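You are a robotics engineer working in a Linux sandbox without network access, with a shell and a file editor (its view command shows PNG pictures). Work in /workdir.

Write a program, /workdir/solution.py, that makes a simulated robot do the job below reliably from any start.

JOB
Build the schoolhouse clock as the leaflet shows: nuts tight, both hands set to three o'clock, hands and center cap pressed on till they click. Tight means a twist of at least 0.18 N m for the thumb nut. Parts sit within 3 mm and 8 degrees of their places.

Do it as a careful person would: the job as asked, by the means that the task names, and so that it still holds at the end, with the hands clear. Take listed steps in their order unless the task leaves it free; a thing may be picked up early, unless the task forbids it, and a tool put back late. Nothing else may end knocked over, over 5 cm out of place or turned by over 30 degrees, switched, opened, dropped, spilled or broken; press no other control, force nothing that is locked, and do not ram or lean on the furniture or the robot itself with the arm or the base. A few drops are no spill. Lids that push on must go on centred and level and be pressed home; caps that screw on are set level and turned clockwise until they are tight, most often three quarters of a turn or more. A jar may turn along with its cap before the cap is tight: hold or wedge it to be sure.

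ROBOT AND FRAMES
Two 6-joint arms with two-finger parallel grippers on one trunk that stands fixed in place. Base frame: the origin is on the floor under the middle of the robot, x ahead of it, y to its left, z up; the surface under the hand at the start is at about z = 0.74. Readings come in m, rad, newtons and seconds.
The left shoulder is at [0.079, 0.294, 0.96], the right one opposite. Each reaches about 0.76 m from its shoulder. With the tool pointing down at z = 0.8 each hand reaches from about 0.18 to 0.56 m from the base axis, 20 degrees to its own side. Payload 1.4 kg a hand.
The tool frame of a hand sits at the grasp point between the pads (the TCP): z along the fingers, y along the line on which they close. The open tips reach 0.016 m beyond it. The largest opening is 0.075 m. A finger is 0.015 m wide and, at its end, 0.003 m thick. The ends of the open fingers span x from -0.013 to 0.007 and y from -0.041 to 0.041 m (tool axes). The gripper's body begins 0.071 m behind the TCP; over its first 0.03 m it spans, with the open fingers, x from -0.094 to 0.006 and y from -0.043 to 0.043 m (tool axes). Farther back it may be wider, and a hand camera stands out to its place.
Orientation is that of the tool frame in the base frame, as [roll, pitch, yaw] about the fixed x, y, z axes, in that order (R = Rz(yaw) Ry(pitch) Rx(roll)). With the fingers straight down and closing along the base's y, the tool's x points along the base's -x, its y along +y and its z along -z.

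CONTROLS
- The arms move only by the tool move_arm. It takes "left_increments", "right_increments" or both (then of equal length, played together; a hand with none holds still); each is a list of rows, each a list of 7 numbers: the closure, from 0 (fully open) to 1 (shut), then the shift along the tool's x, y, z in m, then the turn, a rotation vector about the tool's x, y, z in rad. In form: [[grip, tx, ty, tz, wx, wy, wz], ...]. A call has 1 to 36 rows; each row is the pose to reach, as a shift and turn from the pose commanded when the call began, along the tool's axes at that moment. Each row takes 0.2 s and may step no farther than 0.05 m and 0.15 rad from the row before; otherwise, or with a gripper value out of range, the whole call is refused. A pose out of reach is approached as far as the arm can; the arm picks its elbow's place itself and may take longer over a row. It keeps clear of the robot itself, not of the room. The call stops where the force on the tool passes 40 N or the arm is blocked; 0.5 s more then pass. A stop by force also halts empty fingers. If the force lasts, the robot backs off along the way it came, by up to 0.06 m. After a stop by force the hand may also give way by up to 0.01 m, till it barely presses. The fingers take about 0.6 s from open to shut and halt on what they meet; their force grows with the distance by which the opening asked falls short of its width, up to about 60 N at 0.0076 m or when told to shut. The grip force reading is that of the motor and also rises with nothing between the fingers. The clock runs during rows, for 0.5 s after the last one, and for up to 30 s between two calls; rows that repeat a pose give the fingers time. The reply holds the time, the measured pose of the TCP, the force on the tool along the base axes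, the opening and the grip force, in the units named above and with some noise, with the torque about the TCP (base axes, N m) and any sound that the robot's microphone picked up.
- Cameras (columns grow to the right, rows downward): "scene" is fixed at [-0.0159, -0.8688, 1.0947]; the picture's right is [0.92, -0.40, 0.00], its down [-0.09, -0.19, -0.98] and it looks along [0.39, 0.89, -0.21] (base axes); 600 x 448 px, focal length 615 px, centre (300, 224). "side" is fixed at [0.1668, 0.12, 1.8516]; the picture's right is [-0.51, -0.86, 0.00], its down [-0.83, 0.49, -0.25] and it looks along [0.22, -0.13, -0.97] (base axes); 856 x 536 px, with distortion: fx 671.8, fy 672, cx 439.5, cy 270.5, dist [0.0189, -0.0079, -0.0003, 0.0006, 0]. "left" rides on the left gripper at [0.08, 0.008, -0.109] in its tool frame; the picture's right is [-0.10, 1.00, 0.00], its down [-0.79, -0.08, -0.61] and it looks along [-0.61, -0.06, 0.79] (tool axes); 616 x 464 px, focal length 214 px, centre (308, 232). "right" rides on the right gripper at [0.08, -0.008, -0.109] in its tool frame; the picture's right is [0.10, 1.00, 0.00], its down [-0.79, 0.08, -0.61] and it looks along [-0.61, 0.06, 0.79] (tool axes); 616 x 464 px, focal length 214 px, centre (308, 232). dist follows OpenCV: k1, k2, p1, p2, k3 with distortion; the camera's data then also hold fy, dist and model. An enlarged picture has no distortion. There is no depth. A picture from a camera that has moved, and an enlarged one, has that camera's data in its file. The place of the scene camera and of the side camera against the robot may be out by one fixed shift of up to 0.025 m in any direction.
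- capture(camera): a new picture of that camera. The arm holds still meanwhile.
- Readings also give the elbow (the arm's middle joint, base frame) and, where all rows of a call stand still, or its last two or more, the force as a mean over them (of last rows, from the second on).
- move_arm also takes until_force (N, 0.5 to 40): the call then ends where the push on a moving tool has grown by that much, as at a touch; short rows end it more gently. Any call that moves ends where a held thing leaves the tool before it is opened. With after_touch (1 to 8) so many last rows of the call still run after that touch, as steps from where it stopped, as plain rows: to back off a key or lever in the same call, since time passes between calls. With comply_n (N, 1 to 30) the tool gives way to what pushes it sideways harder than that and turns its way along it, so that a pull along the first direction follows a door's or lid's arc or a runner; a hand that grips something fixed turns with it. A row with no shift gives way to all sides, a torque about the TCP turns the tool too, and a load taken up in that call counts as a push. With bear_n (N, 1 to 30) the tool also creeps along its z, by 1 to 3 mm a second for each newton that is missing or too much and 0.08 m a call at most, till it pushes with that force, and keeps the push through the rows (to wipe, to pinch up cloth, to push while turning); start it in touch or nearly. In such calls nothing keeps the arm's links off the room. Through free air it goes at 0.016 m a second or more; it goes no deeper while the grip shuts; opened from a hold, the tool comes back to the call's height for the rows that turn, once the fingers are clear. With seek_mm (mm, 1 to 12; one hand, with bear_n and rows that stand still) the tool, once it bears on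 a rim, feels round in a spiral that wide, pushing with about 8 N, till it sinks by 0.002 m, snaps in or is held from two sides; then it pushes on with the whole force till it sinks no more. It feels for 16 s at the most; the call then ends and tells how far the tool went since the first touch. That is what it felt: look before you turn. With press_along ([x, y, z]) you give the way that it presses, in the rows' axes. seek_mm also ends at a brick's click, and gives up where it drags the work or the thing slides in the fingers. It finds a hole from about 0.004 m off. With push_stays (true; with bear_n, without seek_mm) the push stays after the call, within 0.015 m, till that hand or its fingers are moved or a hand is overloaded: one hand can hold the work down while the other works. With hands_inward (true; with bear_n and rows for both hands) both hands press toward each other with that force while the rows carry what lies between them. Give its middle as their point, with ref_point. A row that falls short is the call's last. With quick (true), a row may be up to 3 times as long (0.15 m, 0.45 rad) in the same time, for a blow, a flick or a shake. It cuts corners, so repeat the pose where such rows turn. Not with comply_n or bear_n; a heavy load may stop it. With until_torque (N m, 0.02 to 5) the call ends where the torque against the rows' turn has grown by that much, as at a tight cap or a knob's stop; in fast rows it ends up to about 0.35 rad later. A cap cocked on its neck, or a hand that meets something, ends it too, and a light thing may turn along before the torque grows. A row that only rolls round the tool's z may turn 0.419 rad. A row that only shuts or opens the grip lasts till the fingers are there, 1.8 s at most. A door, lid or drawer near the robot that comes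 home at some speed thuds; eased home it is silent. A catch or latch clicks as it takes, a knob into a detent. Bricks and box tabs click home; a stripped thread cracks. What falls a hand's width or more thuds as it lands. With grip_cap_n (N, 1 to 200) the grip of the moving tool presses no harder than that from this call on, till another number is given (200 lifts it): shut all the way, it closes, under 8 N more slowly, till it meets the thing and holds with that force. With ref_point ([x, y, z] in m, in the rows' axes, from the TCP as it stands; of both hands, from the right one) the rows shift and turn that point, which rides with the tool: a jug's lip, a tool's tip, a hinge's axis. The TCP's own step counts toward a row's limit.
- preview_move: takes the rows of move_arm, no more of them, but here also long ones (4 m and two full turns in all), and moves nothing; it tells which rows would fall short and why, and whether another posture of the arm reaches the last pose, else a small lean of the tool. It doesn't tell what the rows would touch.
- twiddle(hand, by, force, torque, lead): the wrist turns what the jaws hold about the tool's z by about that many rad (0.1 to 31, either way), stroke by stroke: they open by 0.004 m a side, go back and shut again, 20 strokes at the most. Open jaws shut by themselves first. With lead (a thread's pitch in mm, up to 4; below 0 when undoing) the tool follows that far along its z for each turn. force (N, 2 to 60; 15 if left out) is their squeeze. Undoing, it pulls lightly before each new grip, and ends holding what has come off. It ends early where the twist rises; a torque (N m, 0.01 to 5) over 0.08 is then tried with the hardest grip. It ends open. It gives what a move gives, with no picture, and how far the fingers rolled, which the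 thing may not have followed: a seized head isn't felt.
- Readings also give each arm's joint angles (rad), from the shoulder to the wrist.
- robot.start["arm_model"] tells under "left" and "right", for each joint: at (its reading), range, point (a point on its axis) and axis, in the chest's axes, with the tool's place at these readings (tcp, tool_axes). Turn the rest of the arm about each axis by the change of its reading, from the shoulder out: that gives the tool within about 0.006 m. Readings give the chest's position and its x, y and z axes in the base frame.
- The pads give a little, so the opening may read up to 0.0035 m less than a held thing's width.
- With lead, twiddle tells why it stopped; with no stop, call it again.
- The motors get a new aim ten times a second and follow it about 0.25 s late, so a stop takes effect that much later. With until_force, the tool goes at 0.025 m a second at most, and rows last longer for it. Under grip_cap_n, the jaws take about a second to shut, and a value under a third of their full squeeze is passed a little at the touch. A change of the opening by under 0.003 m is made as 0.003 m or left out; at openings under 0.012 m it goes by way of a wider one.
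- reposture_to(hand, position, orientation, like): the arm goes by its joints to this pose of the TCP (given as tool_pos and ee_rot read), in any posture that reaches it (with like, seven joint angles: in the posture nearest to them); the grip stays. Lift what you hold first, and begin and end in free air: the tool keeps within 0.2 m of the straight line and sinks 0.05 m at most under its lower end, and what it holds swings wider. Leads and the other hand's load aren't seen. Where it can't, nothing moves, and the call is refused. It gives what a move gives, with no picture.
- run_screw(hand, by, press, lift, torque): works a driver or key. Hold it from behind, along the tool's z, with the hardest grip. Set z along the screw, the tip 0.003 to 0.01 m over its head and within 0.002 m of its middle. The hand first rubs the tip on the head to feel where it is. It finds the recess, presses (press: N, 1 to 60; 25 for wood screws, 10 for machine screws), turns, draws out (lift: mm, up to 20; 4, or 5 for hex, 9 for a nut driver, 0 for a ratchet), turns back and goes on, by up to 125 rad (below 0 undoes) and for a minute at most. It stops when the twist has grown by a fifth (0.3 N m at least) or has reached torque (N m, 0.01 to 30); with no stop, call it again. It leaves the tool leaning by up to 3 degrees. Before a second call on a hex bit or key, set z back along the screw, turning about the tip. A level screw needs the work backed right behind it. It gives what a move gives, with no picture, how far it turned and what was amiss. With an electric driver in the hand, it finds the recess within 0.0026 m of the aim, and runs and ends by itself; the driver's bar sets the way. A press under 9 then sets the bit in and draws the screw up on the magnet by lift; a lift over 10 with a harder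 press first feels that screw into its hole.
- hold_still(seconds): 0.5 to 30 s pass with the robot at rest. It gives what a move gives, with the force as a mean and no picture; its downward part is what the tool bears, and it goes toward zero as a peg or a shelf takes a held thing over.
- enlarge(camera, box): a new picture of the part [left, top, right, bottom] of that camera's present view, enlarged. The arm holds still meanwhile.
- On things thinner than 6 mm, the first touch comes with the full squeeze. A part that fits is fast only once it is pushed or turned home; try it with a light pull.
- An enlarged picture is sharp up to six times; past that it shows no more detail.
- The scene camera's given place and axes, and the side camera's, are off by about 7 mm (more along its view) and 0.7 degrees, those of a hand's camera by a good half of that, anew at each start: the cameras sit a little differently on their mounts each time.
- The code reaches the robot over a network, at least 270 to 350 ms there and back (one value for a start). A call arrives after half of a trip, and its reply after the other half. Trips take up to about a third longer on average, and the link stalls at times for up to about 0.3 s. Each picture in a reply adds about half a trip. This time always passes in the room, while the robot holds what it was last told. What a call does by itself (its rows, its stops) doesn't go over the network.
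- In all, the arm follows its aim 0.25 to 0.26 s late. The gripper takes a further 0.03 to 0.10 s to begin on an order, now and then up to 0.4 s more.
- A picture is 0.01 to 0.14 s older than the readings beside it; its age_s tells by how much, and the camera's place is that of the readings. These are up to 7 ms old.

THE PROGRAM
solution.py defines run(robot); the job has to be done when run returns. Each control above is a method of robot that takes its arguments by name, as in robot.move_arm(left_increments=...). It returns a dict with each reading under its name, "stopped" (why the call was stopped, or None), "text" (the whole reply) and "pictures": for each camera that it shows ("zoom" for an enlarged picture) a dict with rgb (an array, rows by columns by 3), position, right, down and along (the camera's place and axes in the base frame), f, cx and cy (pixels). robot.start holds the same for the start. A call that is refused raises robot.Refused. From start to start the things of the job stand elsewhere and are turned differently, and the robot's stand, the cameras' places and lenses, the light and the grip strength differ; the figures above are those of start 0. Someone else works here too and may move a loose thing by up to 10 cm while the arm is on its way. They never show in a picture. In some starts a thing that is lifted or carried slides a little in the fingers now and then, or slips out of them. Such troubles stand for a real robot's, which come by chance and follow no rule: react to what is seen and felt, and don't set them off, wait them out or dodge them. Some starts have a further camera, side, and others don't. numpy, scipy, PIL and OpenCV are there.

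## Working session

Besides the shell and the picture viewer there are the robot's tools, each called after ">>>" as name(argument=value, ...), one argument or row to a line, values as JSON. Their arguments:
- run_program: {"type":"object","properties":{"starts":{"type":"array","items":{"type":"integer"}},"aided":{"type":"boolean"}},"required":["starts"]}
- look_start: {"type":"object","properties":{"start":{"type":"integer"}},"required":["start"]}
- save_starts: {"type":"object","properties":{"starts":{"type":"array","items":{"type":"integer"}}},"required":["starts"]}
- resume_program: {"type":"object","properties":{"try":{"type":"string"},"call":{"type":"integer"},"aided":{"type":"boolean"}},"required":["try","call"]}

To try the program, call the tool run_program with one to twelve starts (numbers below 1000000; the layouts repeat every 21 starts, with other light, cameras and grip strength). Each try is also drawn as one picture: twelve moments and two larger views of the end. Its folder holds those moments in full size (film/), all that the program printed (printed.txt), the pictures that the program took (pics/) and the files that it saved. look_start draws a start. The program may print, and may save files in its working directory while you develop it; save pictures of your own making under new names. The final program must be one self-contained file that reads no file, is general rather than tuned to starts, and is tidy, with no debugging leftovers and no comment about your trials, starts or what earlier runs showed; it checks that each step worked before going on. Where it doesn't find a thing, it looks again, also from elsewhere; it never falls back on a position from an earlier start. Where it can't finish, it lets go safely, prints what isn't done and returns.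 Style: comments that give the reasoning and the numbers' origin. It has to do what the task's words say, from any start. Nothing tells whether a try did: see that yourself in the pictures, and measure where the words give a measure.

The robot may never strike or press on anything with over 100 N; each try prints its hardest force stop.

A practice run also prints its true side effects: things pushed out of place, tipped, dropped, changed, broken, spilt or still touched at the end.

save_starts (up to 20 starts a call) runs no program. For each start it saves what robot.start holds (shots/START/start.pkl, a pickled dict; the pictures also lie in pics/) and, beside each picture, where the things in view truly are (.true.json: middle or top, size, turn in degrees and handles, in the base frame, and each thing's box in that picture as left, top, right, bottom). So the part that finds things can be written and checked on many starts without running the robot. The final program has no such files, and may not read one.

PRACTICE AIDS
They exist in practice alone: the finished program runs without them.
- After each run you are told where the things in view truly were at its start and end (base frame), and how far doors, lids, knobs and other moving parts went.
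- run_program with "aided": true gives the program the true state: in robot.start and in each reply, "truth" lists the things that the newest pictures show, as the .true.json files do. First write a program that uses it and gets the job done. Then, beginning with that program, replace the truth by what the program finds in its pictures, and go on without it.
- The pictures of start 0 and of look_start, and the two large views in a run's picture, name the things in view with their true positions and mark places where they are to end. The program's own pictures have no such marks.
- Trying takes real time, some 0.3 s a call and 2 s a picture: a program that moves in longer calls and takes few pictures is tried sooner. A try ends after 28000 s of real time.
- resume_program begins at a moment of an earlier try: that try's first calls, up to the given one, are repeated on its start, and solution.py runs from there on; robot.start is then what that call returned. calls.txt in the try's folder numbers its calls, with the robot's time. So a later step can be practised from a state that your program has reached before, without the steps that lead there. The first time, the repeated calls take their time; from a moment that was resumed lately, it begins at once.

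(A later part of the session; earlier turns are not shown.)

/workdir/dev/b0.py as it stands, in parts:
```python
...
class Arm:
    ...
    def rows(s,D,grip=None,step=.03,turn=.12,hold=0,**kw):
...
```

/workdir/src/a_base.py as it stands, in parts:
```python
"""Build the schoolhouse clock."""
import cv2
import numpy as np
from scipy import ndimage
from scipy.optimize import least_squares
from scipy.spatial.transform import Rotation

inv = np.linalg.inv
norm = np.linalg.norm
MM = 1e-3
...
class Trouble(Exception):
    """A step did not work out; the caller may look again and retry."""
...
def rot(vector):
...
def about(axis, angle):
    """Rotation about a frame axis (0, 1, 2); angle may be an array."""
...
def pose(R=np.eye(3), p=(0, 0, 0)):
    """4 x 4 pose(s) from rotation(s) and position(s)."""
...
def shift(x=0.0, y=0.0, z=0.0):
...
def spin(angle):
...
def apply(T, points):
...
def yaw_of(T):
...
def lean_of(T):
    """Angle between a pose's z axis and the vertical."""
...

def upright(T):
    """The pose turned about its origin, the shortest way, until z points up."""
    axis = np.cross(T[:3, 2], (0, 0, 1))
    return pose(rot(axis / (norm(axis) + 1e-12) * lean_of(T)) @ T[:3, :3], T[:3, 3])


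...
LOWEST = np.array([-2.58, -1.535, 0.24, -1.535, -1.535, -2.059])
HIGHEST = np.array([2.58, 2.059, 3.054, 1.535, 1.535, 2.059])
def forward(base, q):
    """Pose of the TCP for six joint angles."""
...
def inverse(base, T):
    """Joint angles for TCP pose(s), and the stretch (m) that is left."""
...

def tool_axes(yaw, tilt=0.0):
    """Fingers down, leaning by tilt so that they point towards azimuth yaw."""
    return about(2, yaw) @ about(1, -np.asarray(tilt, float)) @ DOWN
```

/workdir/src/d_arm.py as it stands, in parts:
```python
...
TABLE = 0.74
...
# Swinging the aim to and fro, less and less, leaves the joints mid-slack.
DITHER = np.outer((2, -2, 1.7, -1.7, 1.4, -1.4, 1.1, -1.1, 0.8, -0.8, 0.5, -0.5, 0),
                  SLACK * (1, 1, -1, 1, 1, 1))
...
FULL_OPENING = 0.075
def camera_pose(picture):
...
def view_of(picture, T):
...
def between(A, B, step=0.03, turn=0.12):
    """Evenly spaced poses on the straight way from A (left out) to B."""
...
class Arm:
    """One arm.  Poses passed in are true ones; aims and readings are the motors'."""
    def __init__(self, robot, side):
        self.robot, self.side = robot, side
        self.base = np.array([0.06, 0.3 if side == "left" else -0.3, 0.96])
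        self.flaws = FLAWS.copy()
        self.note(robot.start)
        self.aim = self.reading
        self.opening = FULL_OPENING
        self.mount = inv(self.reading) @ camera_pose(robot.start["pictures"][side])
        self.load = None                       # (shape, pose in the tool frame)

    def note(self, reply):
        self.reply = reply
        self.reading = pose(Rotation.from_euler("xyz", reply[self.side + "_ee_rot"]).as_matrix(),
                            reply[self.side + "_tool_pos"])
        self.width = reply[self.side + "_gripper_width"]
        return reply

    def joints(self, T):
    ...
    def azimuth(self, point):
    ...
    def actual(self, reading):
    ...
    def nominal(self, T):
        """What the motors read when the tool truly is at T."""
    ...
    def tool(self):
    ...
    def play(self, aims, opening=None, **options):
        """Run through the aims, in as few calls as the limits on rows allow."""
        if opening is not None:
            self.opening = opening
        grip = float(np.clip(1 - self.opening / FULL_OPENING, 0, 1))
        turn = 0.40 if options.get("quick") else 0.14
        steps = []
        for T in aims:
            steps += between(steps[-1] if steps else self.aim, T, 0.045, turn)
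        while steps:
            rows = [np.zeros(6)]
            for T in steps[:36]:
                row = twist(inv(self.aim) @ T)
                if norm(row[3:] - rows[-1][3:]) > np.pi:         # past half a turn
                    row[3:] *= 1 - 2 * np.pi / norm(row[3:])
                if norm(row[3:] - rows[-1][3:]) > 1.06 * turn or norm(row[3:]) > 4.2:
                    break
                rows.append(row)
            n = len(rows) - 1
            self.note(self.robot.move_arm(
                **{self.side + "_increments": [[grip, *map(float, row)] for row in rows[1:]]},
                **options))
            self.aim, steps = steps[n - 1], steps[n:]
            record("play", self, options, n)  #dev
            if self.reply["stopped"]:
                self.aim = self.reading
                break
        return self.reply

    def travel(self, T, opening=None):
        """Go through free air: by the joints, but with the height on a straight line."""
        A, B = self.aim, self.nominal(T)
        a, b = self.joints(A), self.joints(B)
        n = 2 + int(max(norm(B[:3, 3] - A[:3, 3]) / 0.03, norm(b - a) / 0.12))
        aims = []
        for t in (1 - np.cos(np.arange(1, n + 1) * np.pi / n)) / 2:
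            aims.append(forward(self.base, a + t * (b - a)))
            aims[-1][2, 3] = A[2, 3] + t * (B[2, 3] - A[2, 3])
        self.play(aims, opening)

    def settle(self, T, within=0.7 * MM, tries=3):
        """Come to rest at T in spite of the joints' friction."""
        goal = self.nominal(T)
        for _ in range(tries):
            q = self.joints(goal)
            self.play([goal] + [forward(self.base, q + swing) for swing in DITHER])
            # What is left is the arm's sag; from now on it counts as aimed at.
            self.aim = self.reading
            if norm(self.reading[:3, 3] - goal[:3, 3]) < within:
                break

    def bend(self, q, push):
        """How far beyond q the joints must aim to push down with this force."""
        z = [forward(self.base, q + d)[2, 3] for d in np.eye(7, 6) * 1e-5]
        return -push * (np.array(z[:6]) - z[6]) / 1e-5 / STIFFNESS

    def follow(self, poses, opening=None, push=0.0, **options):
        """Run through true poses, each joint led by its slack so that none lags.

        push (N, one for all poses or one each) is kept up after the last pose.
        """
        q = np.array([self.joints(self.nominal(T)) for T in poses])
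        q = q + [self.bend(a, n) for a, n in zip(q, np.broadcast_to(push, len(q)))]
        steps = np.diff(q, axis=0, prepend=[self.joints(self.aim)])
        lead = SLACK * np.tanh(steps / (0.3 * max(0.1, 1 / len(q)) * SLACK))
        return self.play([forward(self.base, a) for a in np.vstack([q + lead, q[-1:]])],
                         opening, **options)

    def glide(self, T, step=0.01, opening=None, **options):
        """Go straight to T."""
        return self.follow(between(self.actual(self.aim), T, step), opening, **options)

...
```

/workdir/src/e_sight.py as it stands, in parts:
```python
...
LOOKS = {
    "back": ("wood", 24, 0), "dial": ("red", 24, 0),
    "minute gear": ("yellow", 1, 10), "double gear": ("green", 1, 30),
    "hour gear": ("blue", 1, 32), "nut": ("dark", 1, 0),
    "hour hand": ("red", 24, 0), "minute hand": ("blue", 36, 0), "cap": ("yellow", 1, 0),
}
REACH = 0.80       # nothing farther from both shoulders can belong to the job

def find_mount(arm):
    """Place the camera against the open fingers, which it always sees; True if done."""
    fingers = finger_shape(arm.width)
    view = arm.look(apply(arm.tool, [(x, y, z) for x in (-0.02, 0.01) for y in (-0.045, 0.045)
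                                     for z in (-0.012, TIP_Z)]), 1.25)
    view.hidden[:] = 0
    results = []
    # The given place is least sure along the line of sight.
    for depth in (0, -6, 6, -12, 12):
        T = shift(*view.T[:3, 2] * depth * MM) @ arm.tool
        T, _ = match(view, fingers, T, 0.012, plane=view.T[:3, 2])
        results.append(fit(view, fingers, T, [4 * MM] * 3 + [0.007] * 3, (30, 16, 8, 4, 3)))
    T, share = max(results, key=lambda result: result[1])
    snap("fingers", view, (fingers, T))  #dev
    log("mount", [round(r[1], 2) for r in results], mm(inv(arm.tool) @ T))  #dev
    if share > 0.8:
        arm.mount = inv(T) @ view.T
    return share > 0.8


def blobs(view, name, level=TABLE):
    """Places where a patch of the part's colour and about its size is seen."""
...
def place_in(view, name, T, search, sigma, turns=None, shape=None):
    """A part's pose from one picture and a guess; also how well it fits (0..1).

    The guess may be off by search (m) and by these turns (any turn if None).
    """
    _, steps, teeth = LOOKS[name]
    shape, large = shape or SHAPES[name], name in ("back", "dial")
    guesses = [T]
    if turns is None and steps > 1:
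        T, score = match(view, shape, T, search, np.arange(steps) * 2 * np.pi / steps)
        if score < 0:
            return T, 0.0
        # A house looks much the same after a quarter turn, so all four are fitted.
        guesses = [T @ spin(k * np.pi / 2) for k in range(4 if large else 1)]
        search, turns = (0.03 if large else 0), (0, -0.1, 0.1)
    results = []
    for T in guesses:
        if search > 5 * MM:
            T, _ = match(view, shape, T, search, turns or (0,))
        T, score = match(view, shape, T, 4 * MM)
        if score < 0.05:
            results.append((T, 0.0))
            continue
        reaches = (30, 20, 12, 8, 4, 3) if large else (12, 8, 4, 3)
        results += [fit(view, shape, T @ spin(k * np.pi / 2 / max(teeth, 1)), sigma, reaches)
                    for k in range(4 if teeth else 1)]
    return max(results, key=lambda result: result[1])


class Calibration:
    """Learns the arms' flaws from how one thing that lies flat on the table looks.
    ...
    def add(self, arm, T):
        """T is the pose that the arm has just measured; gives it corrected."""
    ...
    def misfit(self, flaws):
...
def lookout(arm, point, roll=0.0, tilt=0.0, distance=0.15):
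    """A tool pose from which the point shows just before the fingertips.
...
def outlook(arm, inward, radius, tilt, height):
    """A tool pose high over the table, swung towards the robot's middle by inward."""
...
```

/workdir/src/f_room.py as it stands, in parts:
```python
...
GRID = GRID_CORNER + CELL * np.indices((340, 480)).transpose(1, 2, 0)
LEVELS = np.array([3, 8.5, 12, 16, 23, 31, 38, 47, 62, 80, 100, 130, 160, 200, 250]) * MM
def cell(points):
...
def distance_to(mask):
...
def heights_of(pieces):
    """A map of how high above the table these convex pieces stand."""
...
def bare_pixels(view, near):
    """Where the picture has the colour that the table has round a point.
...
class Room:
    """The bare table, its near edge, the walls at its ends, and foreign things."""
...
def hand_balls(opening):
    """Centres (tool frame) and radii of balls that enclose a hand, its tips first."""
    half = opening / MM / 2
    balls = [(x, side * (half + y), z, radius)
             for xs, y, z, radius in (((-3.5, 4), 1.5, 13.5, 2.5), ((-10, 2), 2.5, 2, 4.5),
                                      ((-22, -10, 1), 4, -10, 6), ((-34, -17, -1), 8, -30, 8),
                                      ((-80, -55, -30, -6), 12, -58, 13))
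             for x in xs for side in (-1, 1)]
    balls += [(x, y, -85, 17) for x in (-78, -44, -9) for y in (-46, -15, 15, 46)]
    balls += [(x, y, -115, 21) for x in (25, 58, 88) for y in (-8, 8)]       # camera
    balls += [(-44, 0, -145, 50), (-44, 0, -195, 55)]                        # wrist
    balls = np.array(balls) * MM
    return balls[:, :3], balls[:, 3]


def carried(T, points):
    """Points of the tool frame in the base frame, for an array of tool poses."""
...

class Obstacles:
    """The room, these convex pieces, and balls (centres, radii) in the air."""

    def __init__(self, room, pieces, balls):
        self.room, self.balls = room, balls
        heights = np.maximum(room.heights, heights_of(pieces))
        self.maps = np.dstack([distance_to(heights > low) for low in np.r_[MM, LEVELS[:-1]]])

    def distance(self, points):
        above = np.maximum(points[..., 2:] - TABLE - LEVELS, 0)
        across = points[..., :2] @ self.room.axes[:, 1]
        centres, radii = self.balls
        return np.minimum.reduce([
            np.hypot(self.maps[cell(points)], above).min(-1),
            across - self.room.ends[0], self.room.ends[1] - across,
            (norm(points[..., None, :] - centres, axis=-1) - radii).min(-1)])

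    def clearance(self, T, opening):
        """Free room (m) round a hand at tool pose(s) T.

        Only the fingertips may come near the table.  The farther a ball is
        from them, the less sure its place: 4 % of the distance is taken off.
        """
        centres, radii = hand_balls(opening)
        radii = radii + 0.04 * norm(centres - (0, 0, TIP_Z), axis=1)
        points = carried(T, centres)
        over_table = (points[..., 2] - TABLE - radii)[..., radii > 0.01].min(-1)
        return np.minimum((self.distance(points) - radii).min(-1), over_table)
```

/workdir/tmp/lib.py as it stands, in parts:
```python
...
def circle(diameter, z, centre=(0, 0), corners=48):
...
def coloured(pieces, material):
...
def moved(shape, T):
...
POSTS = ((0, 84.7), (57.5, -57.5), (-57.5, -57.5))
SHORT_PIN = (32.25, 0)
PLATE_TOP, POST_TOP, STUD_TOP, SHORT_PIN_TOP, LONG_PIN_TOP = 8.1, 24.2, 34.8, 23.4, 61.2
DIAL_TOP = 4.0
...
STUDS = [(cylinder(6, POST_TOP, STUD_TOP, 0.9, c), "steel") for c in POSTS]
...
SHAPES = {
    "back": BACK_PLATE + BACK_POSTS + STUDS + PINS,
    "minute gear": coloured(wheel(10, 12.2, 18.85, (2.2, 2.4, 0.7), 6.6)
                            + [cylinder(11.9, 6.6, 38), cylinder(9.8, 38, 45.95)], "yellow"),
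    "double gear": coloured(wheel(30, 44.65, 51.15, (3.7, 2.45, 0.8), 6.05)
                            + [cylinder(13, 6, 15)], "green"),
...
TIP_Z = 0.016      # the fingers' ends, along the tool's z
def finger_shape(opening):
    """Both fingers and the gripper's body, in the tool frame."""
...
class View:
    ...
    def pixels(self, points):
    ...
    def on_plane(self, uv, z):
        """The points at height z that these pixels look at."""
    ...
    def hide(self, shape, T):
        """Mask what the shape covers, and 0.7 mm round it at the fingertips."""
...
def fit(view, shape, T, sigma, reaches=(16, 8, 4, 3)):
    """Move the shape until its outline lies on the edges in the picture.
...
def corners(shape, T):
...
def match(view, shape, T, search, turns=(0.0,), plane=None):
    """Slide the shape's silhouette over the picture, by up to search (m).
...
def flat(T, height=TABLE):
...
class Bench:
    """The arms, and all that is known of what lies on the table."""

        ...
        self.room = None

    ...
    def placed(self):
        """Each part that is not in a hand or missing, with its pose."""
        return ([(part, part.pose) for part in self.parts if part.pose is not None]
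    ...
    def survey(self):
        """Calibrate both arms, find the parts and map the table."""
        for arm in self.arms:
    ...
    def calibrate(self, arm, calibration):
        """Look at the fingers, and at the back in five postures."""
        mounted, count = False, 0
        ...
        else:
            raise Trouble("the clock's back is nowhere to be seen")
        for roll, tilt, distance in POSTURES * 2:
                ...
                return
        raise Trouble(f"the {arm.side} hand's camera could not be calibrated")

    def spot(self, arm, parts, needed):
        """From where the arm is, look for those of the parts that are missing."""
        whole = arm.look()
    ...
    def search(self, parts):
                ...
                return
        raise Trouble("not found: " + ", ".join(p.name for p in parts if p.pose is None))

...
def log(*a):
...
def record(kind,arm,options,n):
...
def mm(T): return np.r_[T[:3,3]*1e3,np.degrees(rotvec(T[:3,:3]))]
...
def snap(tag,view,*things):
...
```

```bash
cd /workdir
python3 - <<'EOF'
p='/workdir/src/e_sight.py'; s=open(p).read()
s=s.replace('for depth in (0, -6, 6, -12, 12):','for depth in (0, -8, 8):')
open(p,'w').write(s)

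p='/workdir/src/a_base.py'; s=open(p).read()
s=s.replace('import cv2\n','import re\n\nimport cv2\n')
s=s.replace('''def upright(T):
    """The pose turned about its origin, the shortest way, until z points up."""
    axis = np.cross(T[:3, 2], (0, 0, 1))
    return pose(rot(axis / (norm(axis) + 1e-12) * lean_of(T)) @ T[:3, :3], T[:3, 3])
''','''def flat(T):
    """The pose with its z axis set upright."""
    return pose(about(2, yaw_of(T)), T[:3, 3])
''')
s=s.replace('''def tool_axes(''','''def way(base, A, B):
    """Poses from A to B: evenly by the joints, but with the height on a straight line."""
    a, b = inverse(base, A)[0], inverse(base, B)[0]
    n = 2 + int(max(norm(B[:3, 3] - A[:3, 3]) / 0.03, norm(b - a) / 0.12))
    poses = []
    for t in (1 - np.cos(np.arange(1, n + 1) * np.pi / n)) / 2:
        poses.append(forward(base, a + t * (b - a)))
        poses[-1][2, 3] = A[2, 3] + t * (B[2, 3] - A[2, 3])
    return poses


def tool_axes(''')
open(p,'w').write(s)

p='/workdir/src/d_arm.py'; s=open(p).read()
a=s.index('    def travel('); b=s.index('    def settle(')
s=s[:a]+'''    def travel(self, stops, opening=None):
        """Go through free air by way of these poses."""
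        aims = [self.aim]
        for T in stops:
            aims += way(self.base, aims[-1], self.nominal(T))
        self.play(aims[1:], opening)

'''+s[b:]
a=s.index('    def settle('); b=s.index('    def bend(')
s=s[:a]+'''    def settle(self, T):
        """Come to rest near T with no joint caught at the end of its slack."""
        q = self.joints(self.nominal(T))
        self.play([forward(self.base, q + swing) for swing in DITHER])
        # What is left is the arm's sag; from now on it counts as aimed at.
        self.aim = self.reading

'''+s[b:]
s=s.replace('DITHER = np.outer((2, -2,','DITHER = np.outer((0, 2, -2,')
s=s.replace('''        self.load = None                       # (shape, pose in the tool frame)
''','''        self.load = None           # the part in the fingers
        self.held = None           # its pose in the tool frame
        self.snaps = 0             # how many clicks have been heard
''')
s=s.replace('''        self.note(robot.start)
        self.aim = self.reading
        self.opening = FULL_OPENING
        self.mount = inv(self.reading) @ camera_pose(robot.start["pictures"][side])
''','''        self.opening = FULL_OPENING
''')
s=s.replace('''# how many clicks have been heard
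''','''# how many clicks have been heard
        self.note(robot.start)
        self.aim = self.reading
        self.mount = inv(self.reading) @ camera_pose(robot.start["pictures"][side])
''')
s=s.replace('''        self.width = reply[self.side + "_gripper_width"]
        return reply
''','''        self.width = reply[self.side + "_gripper_width"]
        self.snaps += "snap" in reply["text"]
''')
a=s.index('            n = len(rows) - 1'); b=s.index('    def travel(')
s=s[:a]+'''            done, steps = [self.aim] + steps[:len(rows) - 1], steps[len(rows) - 1:]
            self.note(self.robot.move_arm(
                **{self.side + "_increments": [[grip, *map(float, row)] for row in rows[1:]]},
                **options))
            record("play", self, options, len(rows) - 1)  #dev
            short = re.search(r"out of reach[^\\n]*?row (\\d+)", self.reply["text"])
            if self.reply["stopped"]:
                self.aim = self.reading
                raise Trouble(f"the {self.side} arm was stopped: {self.reply['stopped']}")
            if short:
                self.aim = done[int(short.group(1)) - 1]
                raise Trouble(f"the {self.side} arm fell short")
            self.aim = done[-1]

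'''+s[b:]
s=s.replace('        return self.play([forward(self.base, a) for a in np.vstack([q + lead, q[-1:]])],\n                         opening, **options)','        self.play([forward(self.base, a) for a in np.vstack([q + lead, q[-1:]])],\n                  opening, **options)')
a=s.index('    def glide(')
s=s[:a]+'''    def glide(self, T, step=0.01):
        """Go straight to T."""
        self.follow(between(self.actual(self.aim), T, step))

    def rise(self, height):
        """Go straight up from where the tool is, first easing any push."""
        T = self.tool
        self.follow(between(self.actual(self.aim), T, 0.015) + between(T, shift(z=height) @ T, 0.012))

    def set_fingers(self, opening):
        self.play([self.aim], opening)

    def look(self, points=None, margin=1.25):
        """A picture of the hand's camera, enlarged round the points if any are given."""
        T = self.tool @ self.mount
        if points is None:
            reply, name = self.robot.capture(camera=self.side), self.side
        else:
            whole = view_of(self.robot.start["pictures"][self.side], T)
            size = np.array([whole.width, whole.height])
            uv = whole.pixels(points)
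            half = size / 2 * np.clip((np.ptp(uv, axis=0) / size).max() * margin, 1 / 6, 1)
            middle = np.clip((uv.min(0) + uv.max(0)) / 2, half, size - half)
            box = [int(x) for x in np.r_[middle - half, middle + half]]
            reply, name = self.robot.enlarge(camera=self.side, box=box), "zoom"
        self.snaps += "snap" in reply["text"]
        view = view_of(reply["pictures"][name], T)
        view.hide(finger_shape(self.width), self.tool)
        return view
'''
open(p,'w').write(s)

p='/workdir/src/f_room.py'; s=open(p).read()
a=s.index('class Obstacles')
s=s[:a]+'''class Obstacles:
    """The room, these convex pieces, and for each arm the rest of the robot."""

    def __init__(self, room, pieces, robot):
        self.room, self.robot = room, robot
        heights = np.maximum(room.heights, heights_of(pieces))
        self.maps = np.dstack([distance_to(heights > low) for low in np.r_[MM, LEVELS[:-1]]])

    def distance(self, arm, points):
        above = np.maximum(points[..., 2:] - TABLE - LEVELS, 0)
        across = points[..., :2] @ self.room.axes[:, 1]
        centres, radii = self.robot[arm]
        return np.minimum.reduce([
            np.hypot(self.maps[cell(points)], above).min(-1),
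            across - self.room.ends[0], self.room.ends[1] - across,
            (cdist(points.reshape(-1, 3), centres) - radii).min(1).reshape(across.shape)])

    def clearance(self, arm, T, opening):
        """Free room (m) round the hand at tool pose(s) T; only its tips may near the table."""
        centres, radii = hand_balls(opening)
        points = carried(T, centres)
        over_table = (points[..., 2] - TABLE - radii)[..., centres[:, 2] < -0.02].min(-1)
        return np.minimum((self.distance(arm, points) - radii).min(-1), over_table)
'''
s=s.replace('''    """Centres (tool frame) and radii of balls that enclose a hand, its tips first."""''','''    """Centres (tool frame) and radii of balls that enclose a hand.

    The farther from the fingertips, the less sure is a ball's place, so 3 % of
    that distance are added to its radius.
    """''')
s=s.replace('''    return balls[:, :3], balls[:, 3]''','''    return balls[:, :3], balls[:, 3] + 0.03 * norm(balls[:, :3] - (0, 0, TIP_Z), axis=1)''')
open(p,'w').write(s)
p='/workdir/src/a_base.py'; s=open(p).read()
s=s.replace('from scipy.spatial.transform','from scipy.spatial.distance import cdist\nfrom scipy.spatial.transform')
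open(p,'w').write(s)
EOF
cat > src/g_bench.py <<'EOF'


# ------------------------------------------------------------------- bench

KIT = ("back", "dial", "minute gear", "double gear", "hour gear", "nut", "nut", "nut",
       "hour hand", "minute hand", "cap")
# Arguments of outlook().  The first is where a hand rests; the first four
# show the whole table, the others are for a second look.
OUTLOOKS = ((0, 0.16, 0, 0.26), (0.6, 0.26, 0.3, 0.24), (0.55, 0.42, 0.6, 0.22),
            (0, 0.24, 0.3, 0.26), (0.3, 0.36, 0.45, 0.2), (0.8, 0.34, 0.3, 0.17),
            (0.3, 0.22, 0, 0.17), (0.5, 0.5, 0.7, 0.18))
# Roll, tilt and distance of the views of the back that calibrate an arm.
POSTURES = ((0, 0.35, 0.28), (1.3, 0.25, 0.17), (-1.3, 0.25, 0.17), (0, 0, 0.12), (0.5, 0.7, 0.2))
# How far (m, rad) a pose may be from its guess: before calibration, and after.
UNSURE = (0.02, 0.02, 0.02, 0.06, 0.06, 0.15)
LYING = (0.01, 0.01, 0.002, 0.004, 0.004, 0.3)


def extent(name):
    return norm(corners(SHAPES[name], np.eye(4))[:, :2], axis=1).max()


def on_table(T):
    return pose(about(2, yaw_of(T)), (T[0, 3], T[1, 3], TABLE))


class Part:
    def __init__(self, name):
        self.name, self.shape = name, SHAPES[name]
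        self.pose = None       # where it lies loose; None if not known, held or fitted
        self.seat = None       # once it is on the back, its pose there
        self.done = False      # it is also pressed home or screwed tight


class Bench:
    """The arms, and all that is known of what lies on the table."""

    def __init__(self, robot):
        self.arms = [Arm(robot, "left"), Arm(robot, "right")]
        self.parts = [Part(name) for name in KIT]
        self.back, self.dial = self.parts[:2]
        self.room = None

    def other(self, arm):
        return self.arms[1 - self.arms.index(arm)]

    def placed(self):
        """Each part that is not in a hand or missing, with its pose."""
        return ([(part, part.pose) for part in self.parts if part.pose is not None]
                + [(part, self.back.pose @ part.seat) for part in self.parts
                   if part.seat is not None and self.back.pose is not None])

    # Getting about

    def obstacles(self, without=(), axis=None, resting=False):
        """All but the parts without and the pieces that stand on the vertical axis.

        resting supposes the other hand at rest, wherever it is now.
        """
        pieces = [piece for part, T in self.placed() if part not in without
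                  for piece, _ in moved(part.shape, T)
                  if axis is None or norm(piece.mean(0)[:2] - axis[:2]) > 0.005]
        columns = [arm.base - (0, 0, down) for arm in self.arms for down in (0, 0.06, 0.12)]
        robot = {}
        for arm in self.arms:
            other = self.other(arm)
            T = outlook(other, *OUTLOOKS[0]) if resting else other.tool
            centres, radii = hand_balls(other.opening)
            robot[arm] = (np.vstack([apply(T, centres), columns]), np.r_[radii, [0.06] * 6])
        return Obstacles(self.room, pieces, robot)

    def go(self, arm, T, opening=None):
        """Travel to T by the lowest way that keeps clear of everything."""
        if self.room is None:
            return arm.travel([T], opening)
        obstacles, start, best = self.obstacles(), arm.tool, (-np.inf, None)
        widest = max(arm.width, opening or 0)
        load = np.zeros((1, 3)) if arm.load is None else corners(arm.load.shape, arm.held)[::3]

        def raised(T, height):
            lowest = apply(T, np.vstack([load, [(0, 0, TIP_Z)]]))[:, 2].min()
            T = shift(z=max(TABLE + height - lowest, 0)) @ T
            while inverse(arm.base, T)[1] < 0.015:
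                T = shift(*about(2, arm.azimuth(T[:3, 3])) @ (-0.005, 0, 0)) @ T
            return T

        for height in (None, 0.04, 0.06, 0.085, 0.11, 0.15, 0.2):
            stops = [T] if height is None else [raised(start, height), raised(T, height), T]
            poses = np.array([start] + [P for A, B in zip([start] + stops, stops)
                                        for P in way(arm.base, A, B)])
            points = carried(poses, load)
            room = np.minimum.reduce([obstacles.clearance(arm, poses, widest),
                                      obstacles.distance(arm, points).min(1),
                                      points[..., 2].min(1) - TABLE])
            # In full flight the arm sags and cuts corners by up to 15 mm.
            needed = np.minimum.reduce([
                room[end] - 0.002 + 0.4 * norm(poses[:, :3, 3] - poses[end, :3, 3], axis=1)
                for end in (0, -1)]).clip(max=0.02)
            best = max(best, ((room - needed).min(), stops), key=lambda option: option[0])
            if best[0] >= 0:
                break
        log("go", arm.side, height, best[0] * 1e3, mm(T))  #dev
        if best[0] < -0.012:
            raise Trouble("there is no clear way")
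        arm.travel(best[1], opening)

    def rest(self, arm):
        T = outlook(arm, *OUTLOOKS[0])
        if norm(arm.tool[:3, 3] - T[:3, 3]) > 0.04:
            self.go(arm, T)

    # Finding things

    def survey(self):
        """Calibrate both arms, find the parts and map the table."""
        for arm in self.arms:
            self.rest(arm)
        calibration, views = Calibration(self.arms), []
        for arm in self.arms:
            self.calibrate(arm, calibration)
            for where in OUTLOOKS[3::-1]:
                self.go(arm, outlook(arm, *where))
                views.append((arm, arm.reading, self.spot(arm, self.parts, 0.75)))
        for arm, reading, view in views:
            view.T = arm.actual(reading) @ arm.mount
        self.search()
        self.room = Room([view for _, _, view in views],
                         [(part.shape, T) for part, T in self.placed()], self.back.pose[:3, 3])
        self.views = views  #dev

    def calibrate(self, arm, calibration):
        """Look at the fingers, and at the back in five postures."""
        mounted, count = False, 0
        for where in OUTLOOKS[1:]:
            self.go(arm, outlook(arm, *where))
            whole = arm.look()
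            guesses = [place_in(whole, "back", T, 0.05, UNSURE) for T in blobs(whole, "back")]
            guess, share = max(guesses + [(None, 0)], key=lambda guess: guess[1])
            log("back?", share, len(guesses))  #dev
            if share > 0.6:
                break
        else:
            raise Trouble("the clock's back is nowhere to be seen")
        for roll, tilt, distance in POSTURES * 2:
            self.go(arm, lookout(arm, apply(guess, (0, 0.015, 0)), roll, tilt, distance))
            mounted = mounted or find_mount(arm)
            view = arm.look(corners(self.back.shape, guess), 1.5)
            T, share = place_in(view, "back", guess, 0.05, UNSURE, (0, -0.1, 0.1))
            snap("back", view, (self.back.shape, T))  #dev
            log("posture", share, mm(T))  #dev
            if share > 0.6:
                guess = self.back.pose = on_table(calibration.add(arm, T))
                count += 1
            if count >= len(POSTURES) and mounted:
                log("flaws", arm.flaws * 1e3, calibration.misfit(np.r_[self.arms[0].flaws, self.arms[1].flaws])[20:].std())  #dev
                return
        raise Trouble(f"the {arm.side} hand's camera could not be calibrated")

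    def missing(self, parts):
        return [part for part in parts if part.pose is None and part.seat is None
                and all(arm.load is not part for arm in self.arms)]

    def look(self, arm, points=None, margin=1.25):
        """A picture in which the arm's load and the other hand are masked."""
        view, other = arm.look(points, margin), self.other(arm)
        if arm.load:
            view.hide(arm.load.shape, arm.tool @ arm.held)
        if apply(inv(view.T), corners(finger_shape(0), other.tool))[:, 2].min() > 0.02:
            view.hide(finger_shape(other.width), other.tool)
        return view

    def spot(self, arm, parts, needed, whole=None):
        """From where the arm is, look for those of the parts that are missing."""
        whole = whole or self.look(arm)
        bare = bare_pixels(whole, whole.on_plane(whole.centre, TABLE))
        for name in dict.fromkeys(part.name for part in self.missing(parts)):
            missing = [part for part in self.missing(parts) if part.name == name]
            shape, steps = self.clock_shape() if name == "back" else SHAPES[name], LOOKS[name][1]
            for T in blobs(whole, "dial" if name == "back" and self.dial.seat is not None else name):
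                if not missing or any(norm(T[:2, 3] - at[:2, 3]) < 0.6 * extent(part.name)
                                      for part, at in self.placed()):
                    continue
                # The leaflet shows the same parts, but without table round them.
                uv = whole.pixels(apply(T, circle(2 * extent(name) / MM + 16, 0)))
                u, v = uv[whole.inside(uv)].astype(int).T
                if bare is not None and bare[v, u].sum() < 0.25 * len(uv):
                    continue
                T, score = match(whole, shape, T, 0.015 + 0.3 * extent(name),
                                 np.arange(steps) * 2 * np.pi / steps)
                if score > 0.1:
                    view = self.look(arm, corners(shape, T), 1.6)
                    T, share = place_in(view, name, T, 0.01, LYING, shape=shape)
                    log("spot", name, score, share, mm(T))  #dev
                    snap("spot" + name, view, (shape, T))  #dev
                    if share > needed - 0.1 * (name in LARGE):
                        missing.pop(0).pose = on_table(T)
        return whole

    def search(self):
        """Look from many places, less strictly the second time, till no part is missing."""
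        for needed in (0.75, 0.66):
            for arm in self.arms:
                for where in OUTLOOKS[1:]:
                    if not self.missing(self.parts):
                        return
                    self.rest(self.other(arm))
                    self.go(arm, outlook(arm, *where))
                    self.spot(arm, self.parts, needed)
        if self.missing(self.parts):
            raise Trouble("not found: " + ", ".join(p.name for p in self.missing(self.parts)))

    def watch(self, arm):
        """Make sure that no loose part in view has been moved."""
        whole, gone = self.look(arm), {}
        for part, T in self.placed():
            uv = whole.pixels(corners(part.shape, T))
            if part.seat is not None or part is self.back or not whole.inside(uv, 10).all():
                continue
            u, v = uv.astype(int).T
            if (whole.hidden[v, u].mean() < 0.2 and np.ptp(uv, axis=0).min() > 10
                    and match(whole, part.shape, T, 0.012)[1] < 0.1):
                gone[part], part.pose = T, None
        self.spot(arm, list(gone), 0.75, whole)
        shifted = [part.name for part, T in gone.items()
                   if part.pose is not None and norm(part.pose[:2, 3] - T[:2, 3]) > 0.015]
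        for part in self.missing(gone):
            log("unseen", part.name)  #dev
            part.pose = gone[part]         # it may merely stand behind another
        if shifted:
            raise Trouble("moved meanwhile: " + ", ".join(shifted))

    # Measuring closely

    def clock_shape(self):
        """The back, or the dial once that is on it, with the other fitted parts masking it."""
        shape = self.back.shape
        if self.dial.seat is not None:
            shape = moved(self.dial.shape, self.dial.seat) + coloured(
                [piece for piece, _ in STUDS], "unseen")
        return shape + [(corners(part.shape, part.seat), "unseen") for part in self.parts[2:]
                        if part.seat is not None]

    def see_clock(self, arm, search=0.015):
        """Measure the clock's pose; it is known to within search (m)."""
        shape, T = self.clock_shape(), self.back.pose
        view = self.look(arm, corners(shape, T), 1.2)
        if search > 5 * MM:
            T, _ = match(view, shape, T, search, (0, -0.07, 0.07))
        T, share = fit(view, shape, T, (0.005, 0.005, 0.003, 0.01, 0.01, 0.1),
                       (30, 20, 12, 8, 4, 3, 2))
        snap("clock", view, (shape, T))  #dev
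        log("clock", share, mm(T))  #dev
        if share < 0.4:
            raise Trouble("the clock is not where it was")
        self.back.pose = T

    def measure(self, arm, part, T, search, sigma, margin=1.7):
        """A part's pose from an enlarged picture, and the share of it that fits."""
        shape = self.clock_shape() if part is self.back else part.shape
        view = arm.look(corners(shape, T), margin)
        turns = (0, -0.15, 0.15) if LOOKS[part.name][1] > 1 else (0,)
        T, share = place_in(view, part.name, T, search, sigma, turns, shape)
        snap(part.name, view, (shape, T))  #dev
        return T, share

    def locate(self, arm, part, search):
        """Measure the pose of a loose part under the hand."""
        T, share = self.measure(arm, part, part.pose, search, LYING,
                                1.3 + 2 * search / extent(part.name))
        log("locate", part.name, share, mm(T), "moved", (T - part.pose)[:3, 3] * 1e3)  #dev
        if share < 0.55:
            raise Trouble(f"the {part.name} is not where it was")
        part.pose = flat(T)

    def see_load(self, arm):
        """Measure how the part sits in the fingers, where it may have slid or tipped."""
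        part, guess = arm.load, arm.tool @ arm.held
        if abs(arm.width - GRIPS[part.name][0] * MM) > 0.005:
            raise Trouble(f"the {part.name} is not in the fingers")
        T, share = self.measure(arm, part, guess, 0.006, (0.003,) * 3 + (0.002, 0.002, 0.2))
        if share < 0.85:
            tipped, better = self.measure(arm, part, T, 0.004, (0.003,) * 3 + (0.1, 0.1, 0.2))
            log("  tipped?", share, better, mm(inv(guess) @ tipped))  #dev
            if better > share + 0.08:
                T, share = tipped, better
        log("load", part.name, share, arm.width * 1e3, "change", mm(inv(guess) @ T), "in tool", (inv(arm.tool) @ T)[:3, 3] * 1e3)  #dev
        if share < 0.45:
            raise Trouble(f"the {part.name} does not sit right in the fingers")
        arm.held = inv(arm.tool) @ T
EOF
python3 - <<'EOF'
p='/workdir/src/e_sight.py'; s=open(p).read()
s=s.replace('REACH = 0.80 ','LARGE = ("back", "dial")\nREACH = 0.80 ').replace('name in ("back", "dial")','name in LARGE')
open(p,'w').write(s)
EOF
cat > src/h_plan.py <<'EOF'


# ---------------------------------------------------------------- planning
# Efforts are arrays over arm, yaw of the grasp on the part, and tilt.  0 is
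# comfortable, 1 is at the edge of what works, and infinity is impossible.

YAWS = np.arange(24) * np.pi / 12
TILTS = np.array([0, 0.2, 0.4, 0.55, 0.7, 0.8])    # beyond, the camera meets the table
TURNED = (np.arange(24)[:, None] + np.arange(24)) % 24
STAGING = 1.2          # the effort of setting a part down on the way
# The width (mm) of what the fingers grip, and their tips' height on the part:
# the back's long pin, the gears' tubes and pinion, the dial's ring, the hubs.
GRIPS = {"back": (6, 28), "minute gear": (12, 20), "double gear": (14, 7.5),
         "hour gear": (21, 9), "dial": (50, 6), "nut": (25, 3), "hour hand": (27, 2.5),
         "minute hand": (20, 2.5), "cap": (17, 2.5)}
# Each part's place on the back (mm), its turn there (None if it is round), and
# the heights at which it hovers, meets what it goes on, and ends.
SEATS = {
    "minute gear": ((0, 0), None, 75, LONG_PIN_TOP, PLATE_TOP),
    "double gear": (SHORT_PIN, None, 68, SHORT_PIN_TOP, PLATE_TOP),
    "hour gear": ((0, 0), None, 75, 46.1, 14.7),
    "dial": ((0, 0), 0, 75, STUD_TOP, POST_TOP),
    "nut": (None, None, 50, STUD_TOP, POST_TOP + DIAL_TOP),
    "hour hand": ((0, 0), 0, 78, 45.2, 36.6),
    "minute hand": ((0, 0), np.pi / 2, 78, 54.1, 46),
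    "cap": ((0, 0), None, 78, LONG_PIN_TOP, 55),
}
PRESSED = ("hour hand", "minute hand", "cap")
CLOCK_RADIUS = 0.115
STROKE = 1.8           # a nut is turned from this roll to its opposite
NUT_OPENING = 0.042


def grasp(name, yaw, tilt):
    """The tool's pose in the part's frame.

    A leaning finger reaches lowest with its front corner, so the more it
    leans, the nearer that corner is brought to the part's axis.
    """
    R, tilt = tool_axes(yaw, tilt), np.asarray(tilt, float)[..., None]
    ahead = 0.0055 * np.minimum(tilt / 0.7, 1)
    height = GRIPS[name][1] * MM + (0.0065 - ahead) * np.sin(tilt)
    return pose(R, height * (0, 0, 1) - ahead * R[..., 0] - TIP_Z * R[..., 2])


def opening_for(name):
    return GRIPS[name][0] * MM + 0.018


def headroom(name):
    """How far the fingers must rise from their grasp to pass over the part."""
    return corners(SHAPES[name], np.eye(4))[:, 2].max() - GRIPS[name][1] * MM + 0.014


def strain(margin):
    """Effort from a margin that is 0 at the limit and 1 where it is ample."""
    return np.where(margin < 0, np.inf, np.maximum(1 - margin, 0) ** 2)


def effort(arm, T, opening, obstacles, rise):
    """Of working at tool pose(s) T, and of coming down to there from rise above."""
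    q, stretch = inverse(arm.base, np.stack([T, shift(z=rise) @ T]))
    q = q - arm.flaws[:6]
    joint_room = np.minimum(q - LOWEST, HIGHEST - q).min((0, -1))
    total = strain((stretch.min(0) - 0.012) / 0.025) + strain((joint_room - 0.08) / 0.2)
    able = np.isfinite(total)
    total[able] += strain((obstacles.clearance(arm, T[able], opening) - 0.002) / 0.012)
    return total


def chain(first, second):
    """Efforts by arm, yaw, turn and tilt of one grasp used at two places."""
    return first[:, :, None] + second[:, TURNED]


def least(efforts):
    return np.unravel_index(np.argmin(efforts), efforts.shape)


def hold_points():
    """Spots on the dial's face, off its ring, that do not tip it off the posts."""
    grid = (np.indices((15, 15)).reshape(2, -1).T - 7) * 10.0 + (0, 8)
    posts = np.array(POSTS, np.float32)
    inside = np.array([cv2.pointPolygonTest(posts, tuple(p), True) > -1 for p in grid])
    grid = grid[inside & (norm(grid, axis=1) > 36) & (cdist(grid, posts).min(1) > 23)]
    return np.c_[grid, np.full(len(grid), POST_TOP + DIAL_TOP)] * MM


def stroke_poses(arm, tips, rolls):
    """The tool upright over a nut, with the fingertips at the point tips."""
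    return pose(tool_axes(arm.azimuth(tips) + np.asarray(rolls) + arm.flaws[5]), tips + (0, 0, TIP_Z))


class Planner(Bench):
    """Chooses where the clock is built, and by which arm and grasp a part gets there."""

    def __init__(self, robot):
        super().__init__(robot)
        self.station = None
        self.shunned = []      # (arm, tool pose) of grasps that have failed

    def efforts(self, name, T, obstacles, rise):
        """Of all grasps of a part at pose T."""
        tools = T @ grasp(name, YAWS[:, None], TILTS + np.zeros((24, 1)))
        total = np.array([effort(arm, tools, opening_for(name), obstacles, rise)
                          + 0.05 * np.minimum(arm.joints(tools)[..., 5] ** 2, 4)
                          for arm in self.arms])
        for arm, failed in self.shunned:
            total[self.arms.index(arm)] += 1.5 * (
                (norm(tools[..., :3, 3] - failed[:3, 3], axis=-1) < 0.02)
                & (norm(tools[..., :3, :3] - failed[:3, :3], axis=(-1, -2)) < 0.45))
        return total + 0.3 * TILTS

    def graspable(self, name):
        """A clock hand is gripped across its stem."""
        return np.where(name.endswith("hand") & (np.abs(np.cos(YAWS)) < 0.8), np.inf, 0)[:, None]

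    def pick_efforts(self, part):
        # Of the part itself only the back's studs can be in the way.
        obstacles = self.obstacles([] if part is self.back else [part],
                                   part.pose[:3, 3] if part is self.back else None, True)
        return self.graspable(part.name) + self.efforts(part.name, part.pose, obstacles,
                                                        headroom(part.name) + 0.01)

    def seat_efforts(self, name, clock, place=(0, 0), obstacles=None):
        """Of fitting a part on the clock; what is pressed or screwed needs an upright tool."""
        own, turn, hover, _, final = SEATS[name]
        T = on_table(clock) @ shift(*np.r_[own or place, final + 6] * MM) @ spin(turn or 0)
        obstacles = obstacles or self.obstacles(axis=T[:3, 3], resting=True)
        total = self.efforts(name, T, obstacles, (hover - final - 6) * MM) + 2 * TILTS ** 2
        if name in PRESSED + ("nut",):
            total[..., 1:] = np.inf
        return T, total

    def free_spots(self, name, without, towards):
        """Places off the station with room for a part, the handiest first."""
        taken = ~self.room.bare | (heights_of(
            [piece for part, T in self.placed() if part is not without
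             for piece, _ in moved(part.shape, T)]) > 0)
        if name != "back":
            taken |= norm(GRID - self.station, axis=2) < CLOCK_RADIUS
        spots = GRID[::6, ::6].reshape(-1, 2)
        room = distance_to(taken)[::6, ::6].ravel() - extent(name)
        reach = cdist(spots, [arm.base[:2] for arm in self.arms])
        score = (np.minimum(room, 0.03) - 0.5 * np.maximum(reach.min(1) - 0.44, 0)
                 - 0.05 * norm(spots - towards[:2], axis=1))
        able = (room > 0.006) & (reach.min(1) < 0.62)
        return spots[able][np.argsort(-score[able])]

    def plan_staging(self, part, picks, seats):
        """The best place at which to set a part down on its way to the clock.

        Gives the effort of the whole way, and the first move: arm, yaw, tilt, pose.
        """
        name, best, tried = part.name, (np.inf, None), []
        obstacles = self.obstacles([part], resting=True)
        if SEATS[name][1] is None:
            seats = np.broadcast_to(seats.min(1, keepdims=True), seats.shape)
        for spot in self.free_spots(name, part, self.station):
            if len(tried) < 50 and all(norm(spot - other) > 0.03 for other in tried):
                tried.append(spot)
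                T = pose(part.pose[:3, :3], np.r_[spot, TABLE])
                there = self.efforts(name, T, obstacles, headroom(name) + 0.01)
                onward = chain(seats + self.graspable(name), there).min((0, 1, 3))
                # If no arm can take it on from there, it shall at least come nearer.
                onward = np.minimum(onward, 8 + 10 * norm(spot - self.station))
                total = chain(picks, there) + onward[:, None] + STAGING
                a, yaw, turn, tilt = at = least(total)
                if total[at] < best[0]:
                    best = (total[at], (self.arms[a], YAWS[yaw], TILTS[tilt], T @ spin(YAWS[turn])))
        return best

    def plan_station(self):
        """Where one arm reaches the clock upright, the other leaning, and little is in the way."""
        spots = GRID[::3, ::3].reshape(-1, 2)
        near, far = np.sort(cdist(spots, [arm.base[:2] for arm in self.arms]), 1).T
        fixed = self.room.heights > 0
        if self.dial.pose is not None:
            fixed = fixed | (heights_of([corners(self.dial.shape, self.dial.pose)]) > 0)
        depth, across = (spots @ self.room.axes).T
        total = (3 * strain((0.462 - near) / 0.05) + strain((near - 0.3) / 0.05)
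                 + 2 * strain((0.62 - far) / 0.14)
                 + strain((depth - self.room.edge - 0.085) / 0.025)
                 + strain((self.room.ends[1] - across - 0.16) / 0.05)
                 + strain((across - self.room.ends[0] - 0.16) / 0.05)
                 + strain((distance_to(fixed)[cell(spots)] - CLOCK_RADIUS - 0.003) / 0.02))
        for part in self.parts[2:]:
            total += 0.25 * self.in_the_way(part, spots)
        log("station", spots[np.argmin(total)], total.min(), near[np.argmin(total)], far[np.argmin(total)])  #dev
        if not np.isfinite(total.min()):
            raise Trouble("there is no place within reach to build the clock")
        return spots[np.argmin(total)]

    def in_the_way(self, part, station):
        if part.pose is None:
            return False
        outline = corners(part.shape, part.pose)[::4, :2]
        return cdist(np.atleast_2d(station), outline).min(1) < CLOCK_RADIUS + 0.005

    def plan_hold(self, arm, clock, nut, obstacles):
        """Effort and pose of the hand that holds the dial down, beside the one on the nut."""
        points = apply(clock, hold_points())
        swing, tilt, roll = np.meshgrid((-0.7, -0.35, 0, 0.35, 0.7), (0.5, 0.7, 0.85),
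                                        (-1.5, -0.8, 0, 0.8, 1.5))
        R = (tool_axes(arm.azimuth(clock[:3, 3]) + swing, tilt) @ about(2, roll)).reshape(-1, 3, 3)
        corner = np.c_[np.clip(-5 * R[:, 2, :2], -1, 1) * (0.006, 0.003), np.full(len(R), TIP_Z)]
        T = pose(R, points[:, None] - np.einsum("nij,nj->ni", R, corner)).reshape(-1, 4, 4)
        T = T[norm(T[:, :2, 3] - nut[:2], axis=1) > 0.09]
        # The turning hand fills a body of revolution.
        centres, radii = hand_balls(NUT_OPENING)
        ring = np.c_[norm(centres[:, :2], axis=1), TIP_Z - centres[:, 2]]
        own, own_radii = hand_balls(0)
        balls = carried(T, own) - nut
        balls = np.stack([norm(balls[..., :2], axis=-1), balls[..., 2]], -1).reshape(-1, 2)
        gap = ((cdist(balls, ring) - radii).min(1).reshape(len(T), -1) - own_radii).min(1)
        total = 2 * strain(gap / 0.04)
        able = np.isfinite(total)
        total[able] += effort(arm, shift(z=0.008) @ T[able], 0, obstacles, 0.03)
        for failed_arm, failed in self.shunned:
            total += 1.5 * (failed_arm is arm) * (norm(T - failed, axis=(1, 2)) < 0.4)
        self.gap = gap[np.argmin(total)]  #dev
        return total.min(), T[np.argmin(total)]

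    def plan_nut(self, posts, turns):
        """Gives effort, the clock's pose, the post, the turning arm and the holder's pose."""
        best, present = (np.inf,), self.back.pose
        for turn in turns:
            clock = on_table(present)
            if turn:
                clock = pose(about(2, yaw_of(present) + turn), np.r_[self.station, TABLE])
            self.back.pose = clock
            obstacles, self.back.pose = self.obstacles(resting=True), present
            for post in posts:
                tips = apply(clock, np.r_[post, POST_TOP + DIAL_TOP + 3] * MM)
                for arm in self.arms:
                    poses = stroke_poses(arm, tips + (0, 0, 0.016), np.linspace(-1.6, 1.6, 7))
                    total = (effort(arm, poses, NUT_OPENING, obstacles, 0.005).max()
                             + (STAGING + 0.1 * abs(turn) if turn else 0))
                    if total < best[0]:
                        more, hold = self.plan_hold(self.other(arm), clock, tips, obstacles)
                        if total + more < best[0]:
                            best = (total + more, clock, post, arm, hold)
                            self.best_gap = self.gap  #dev
        return best
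EOF
```

```text
(no output)
```

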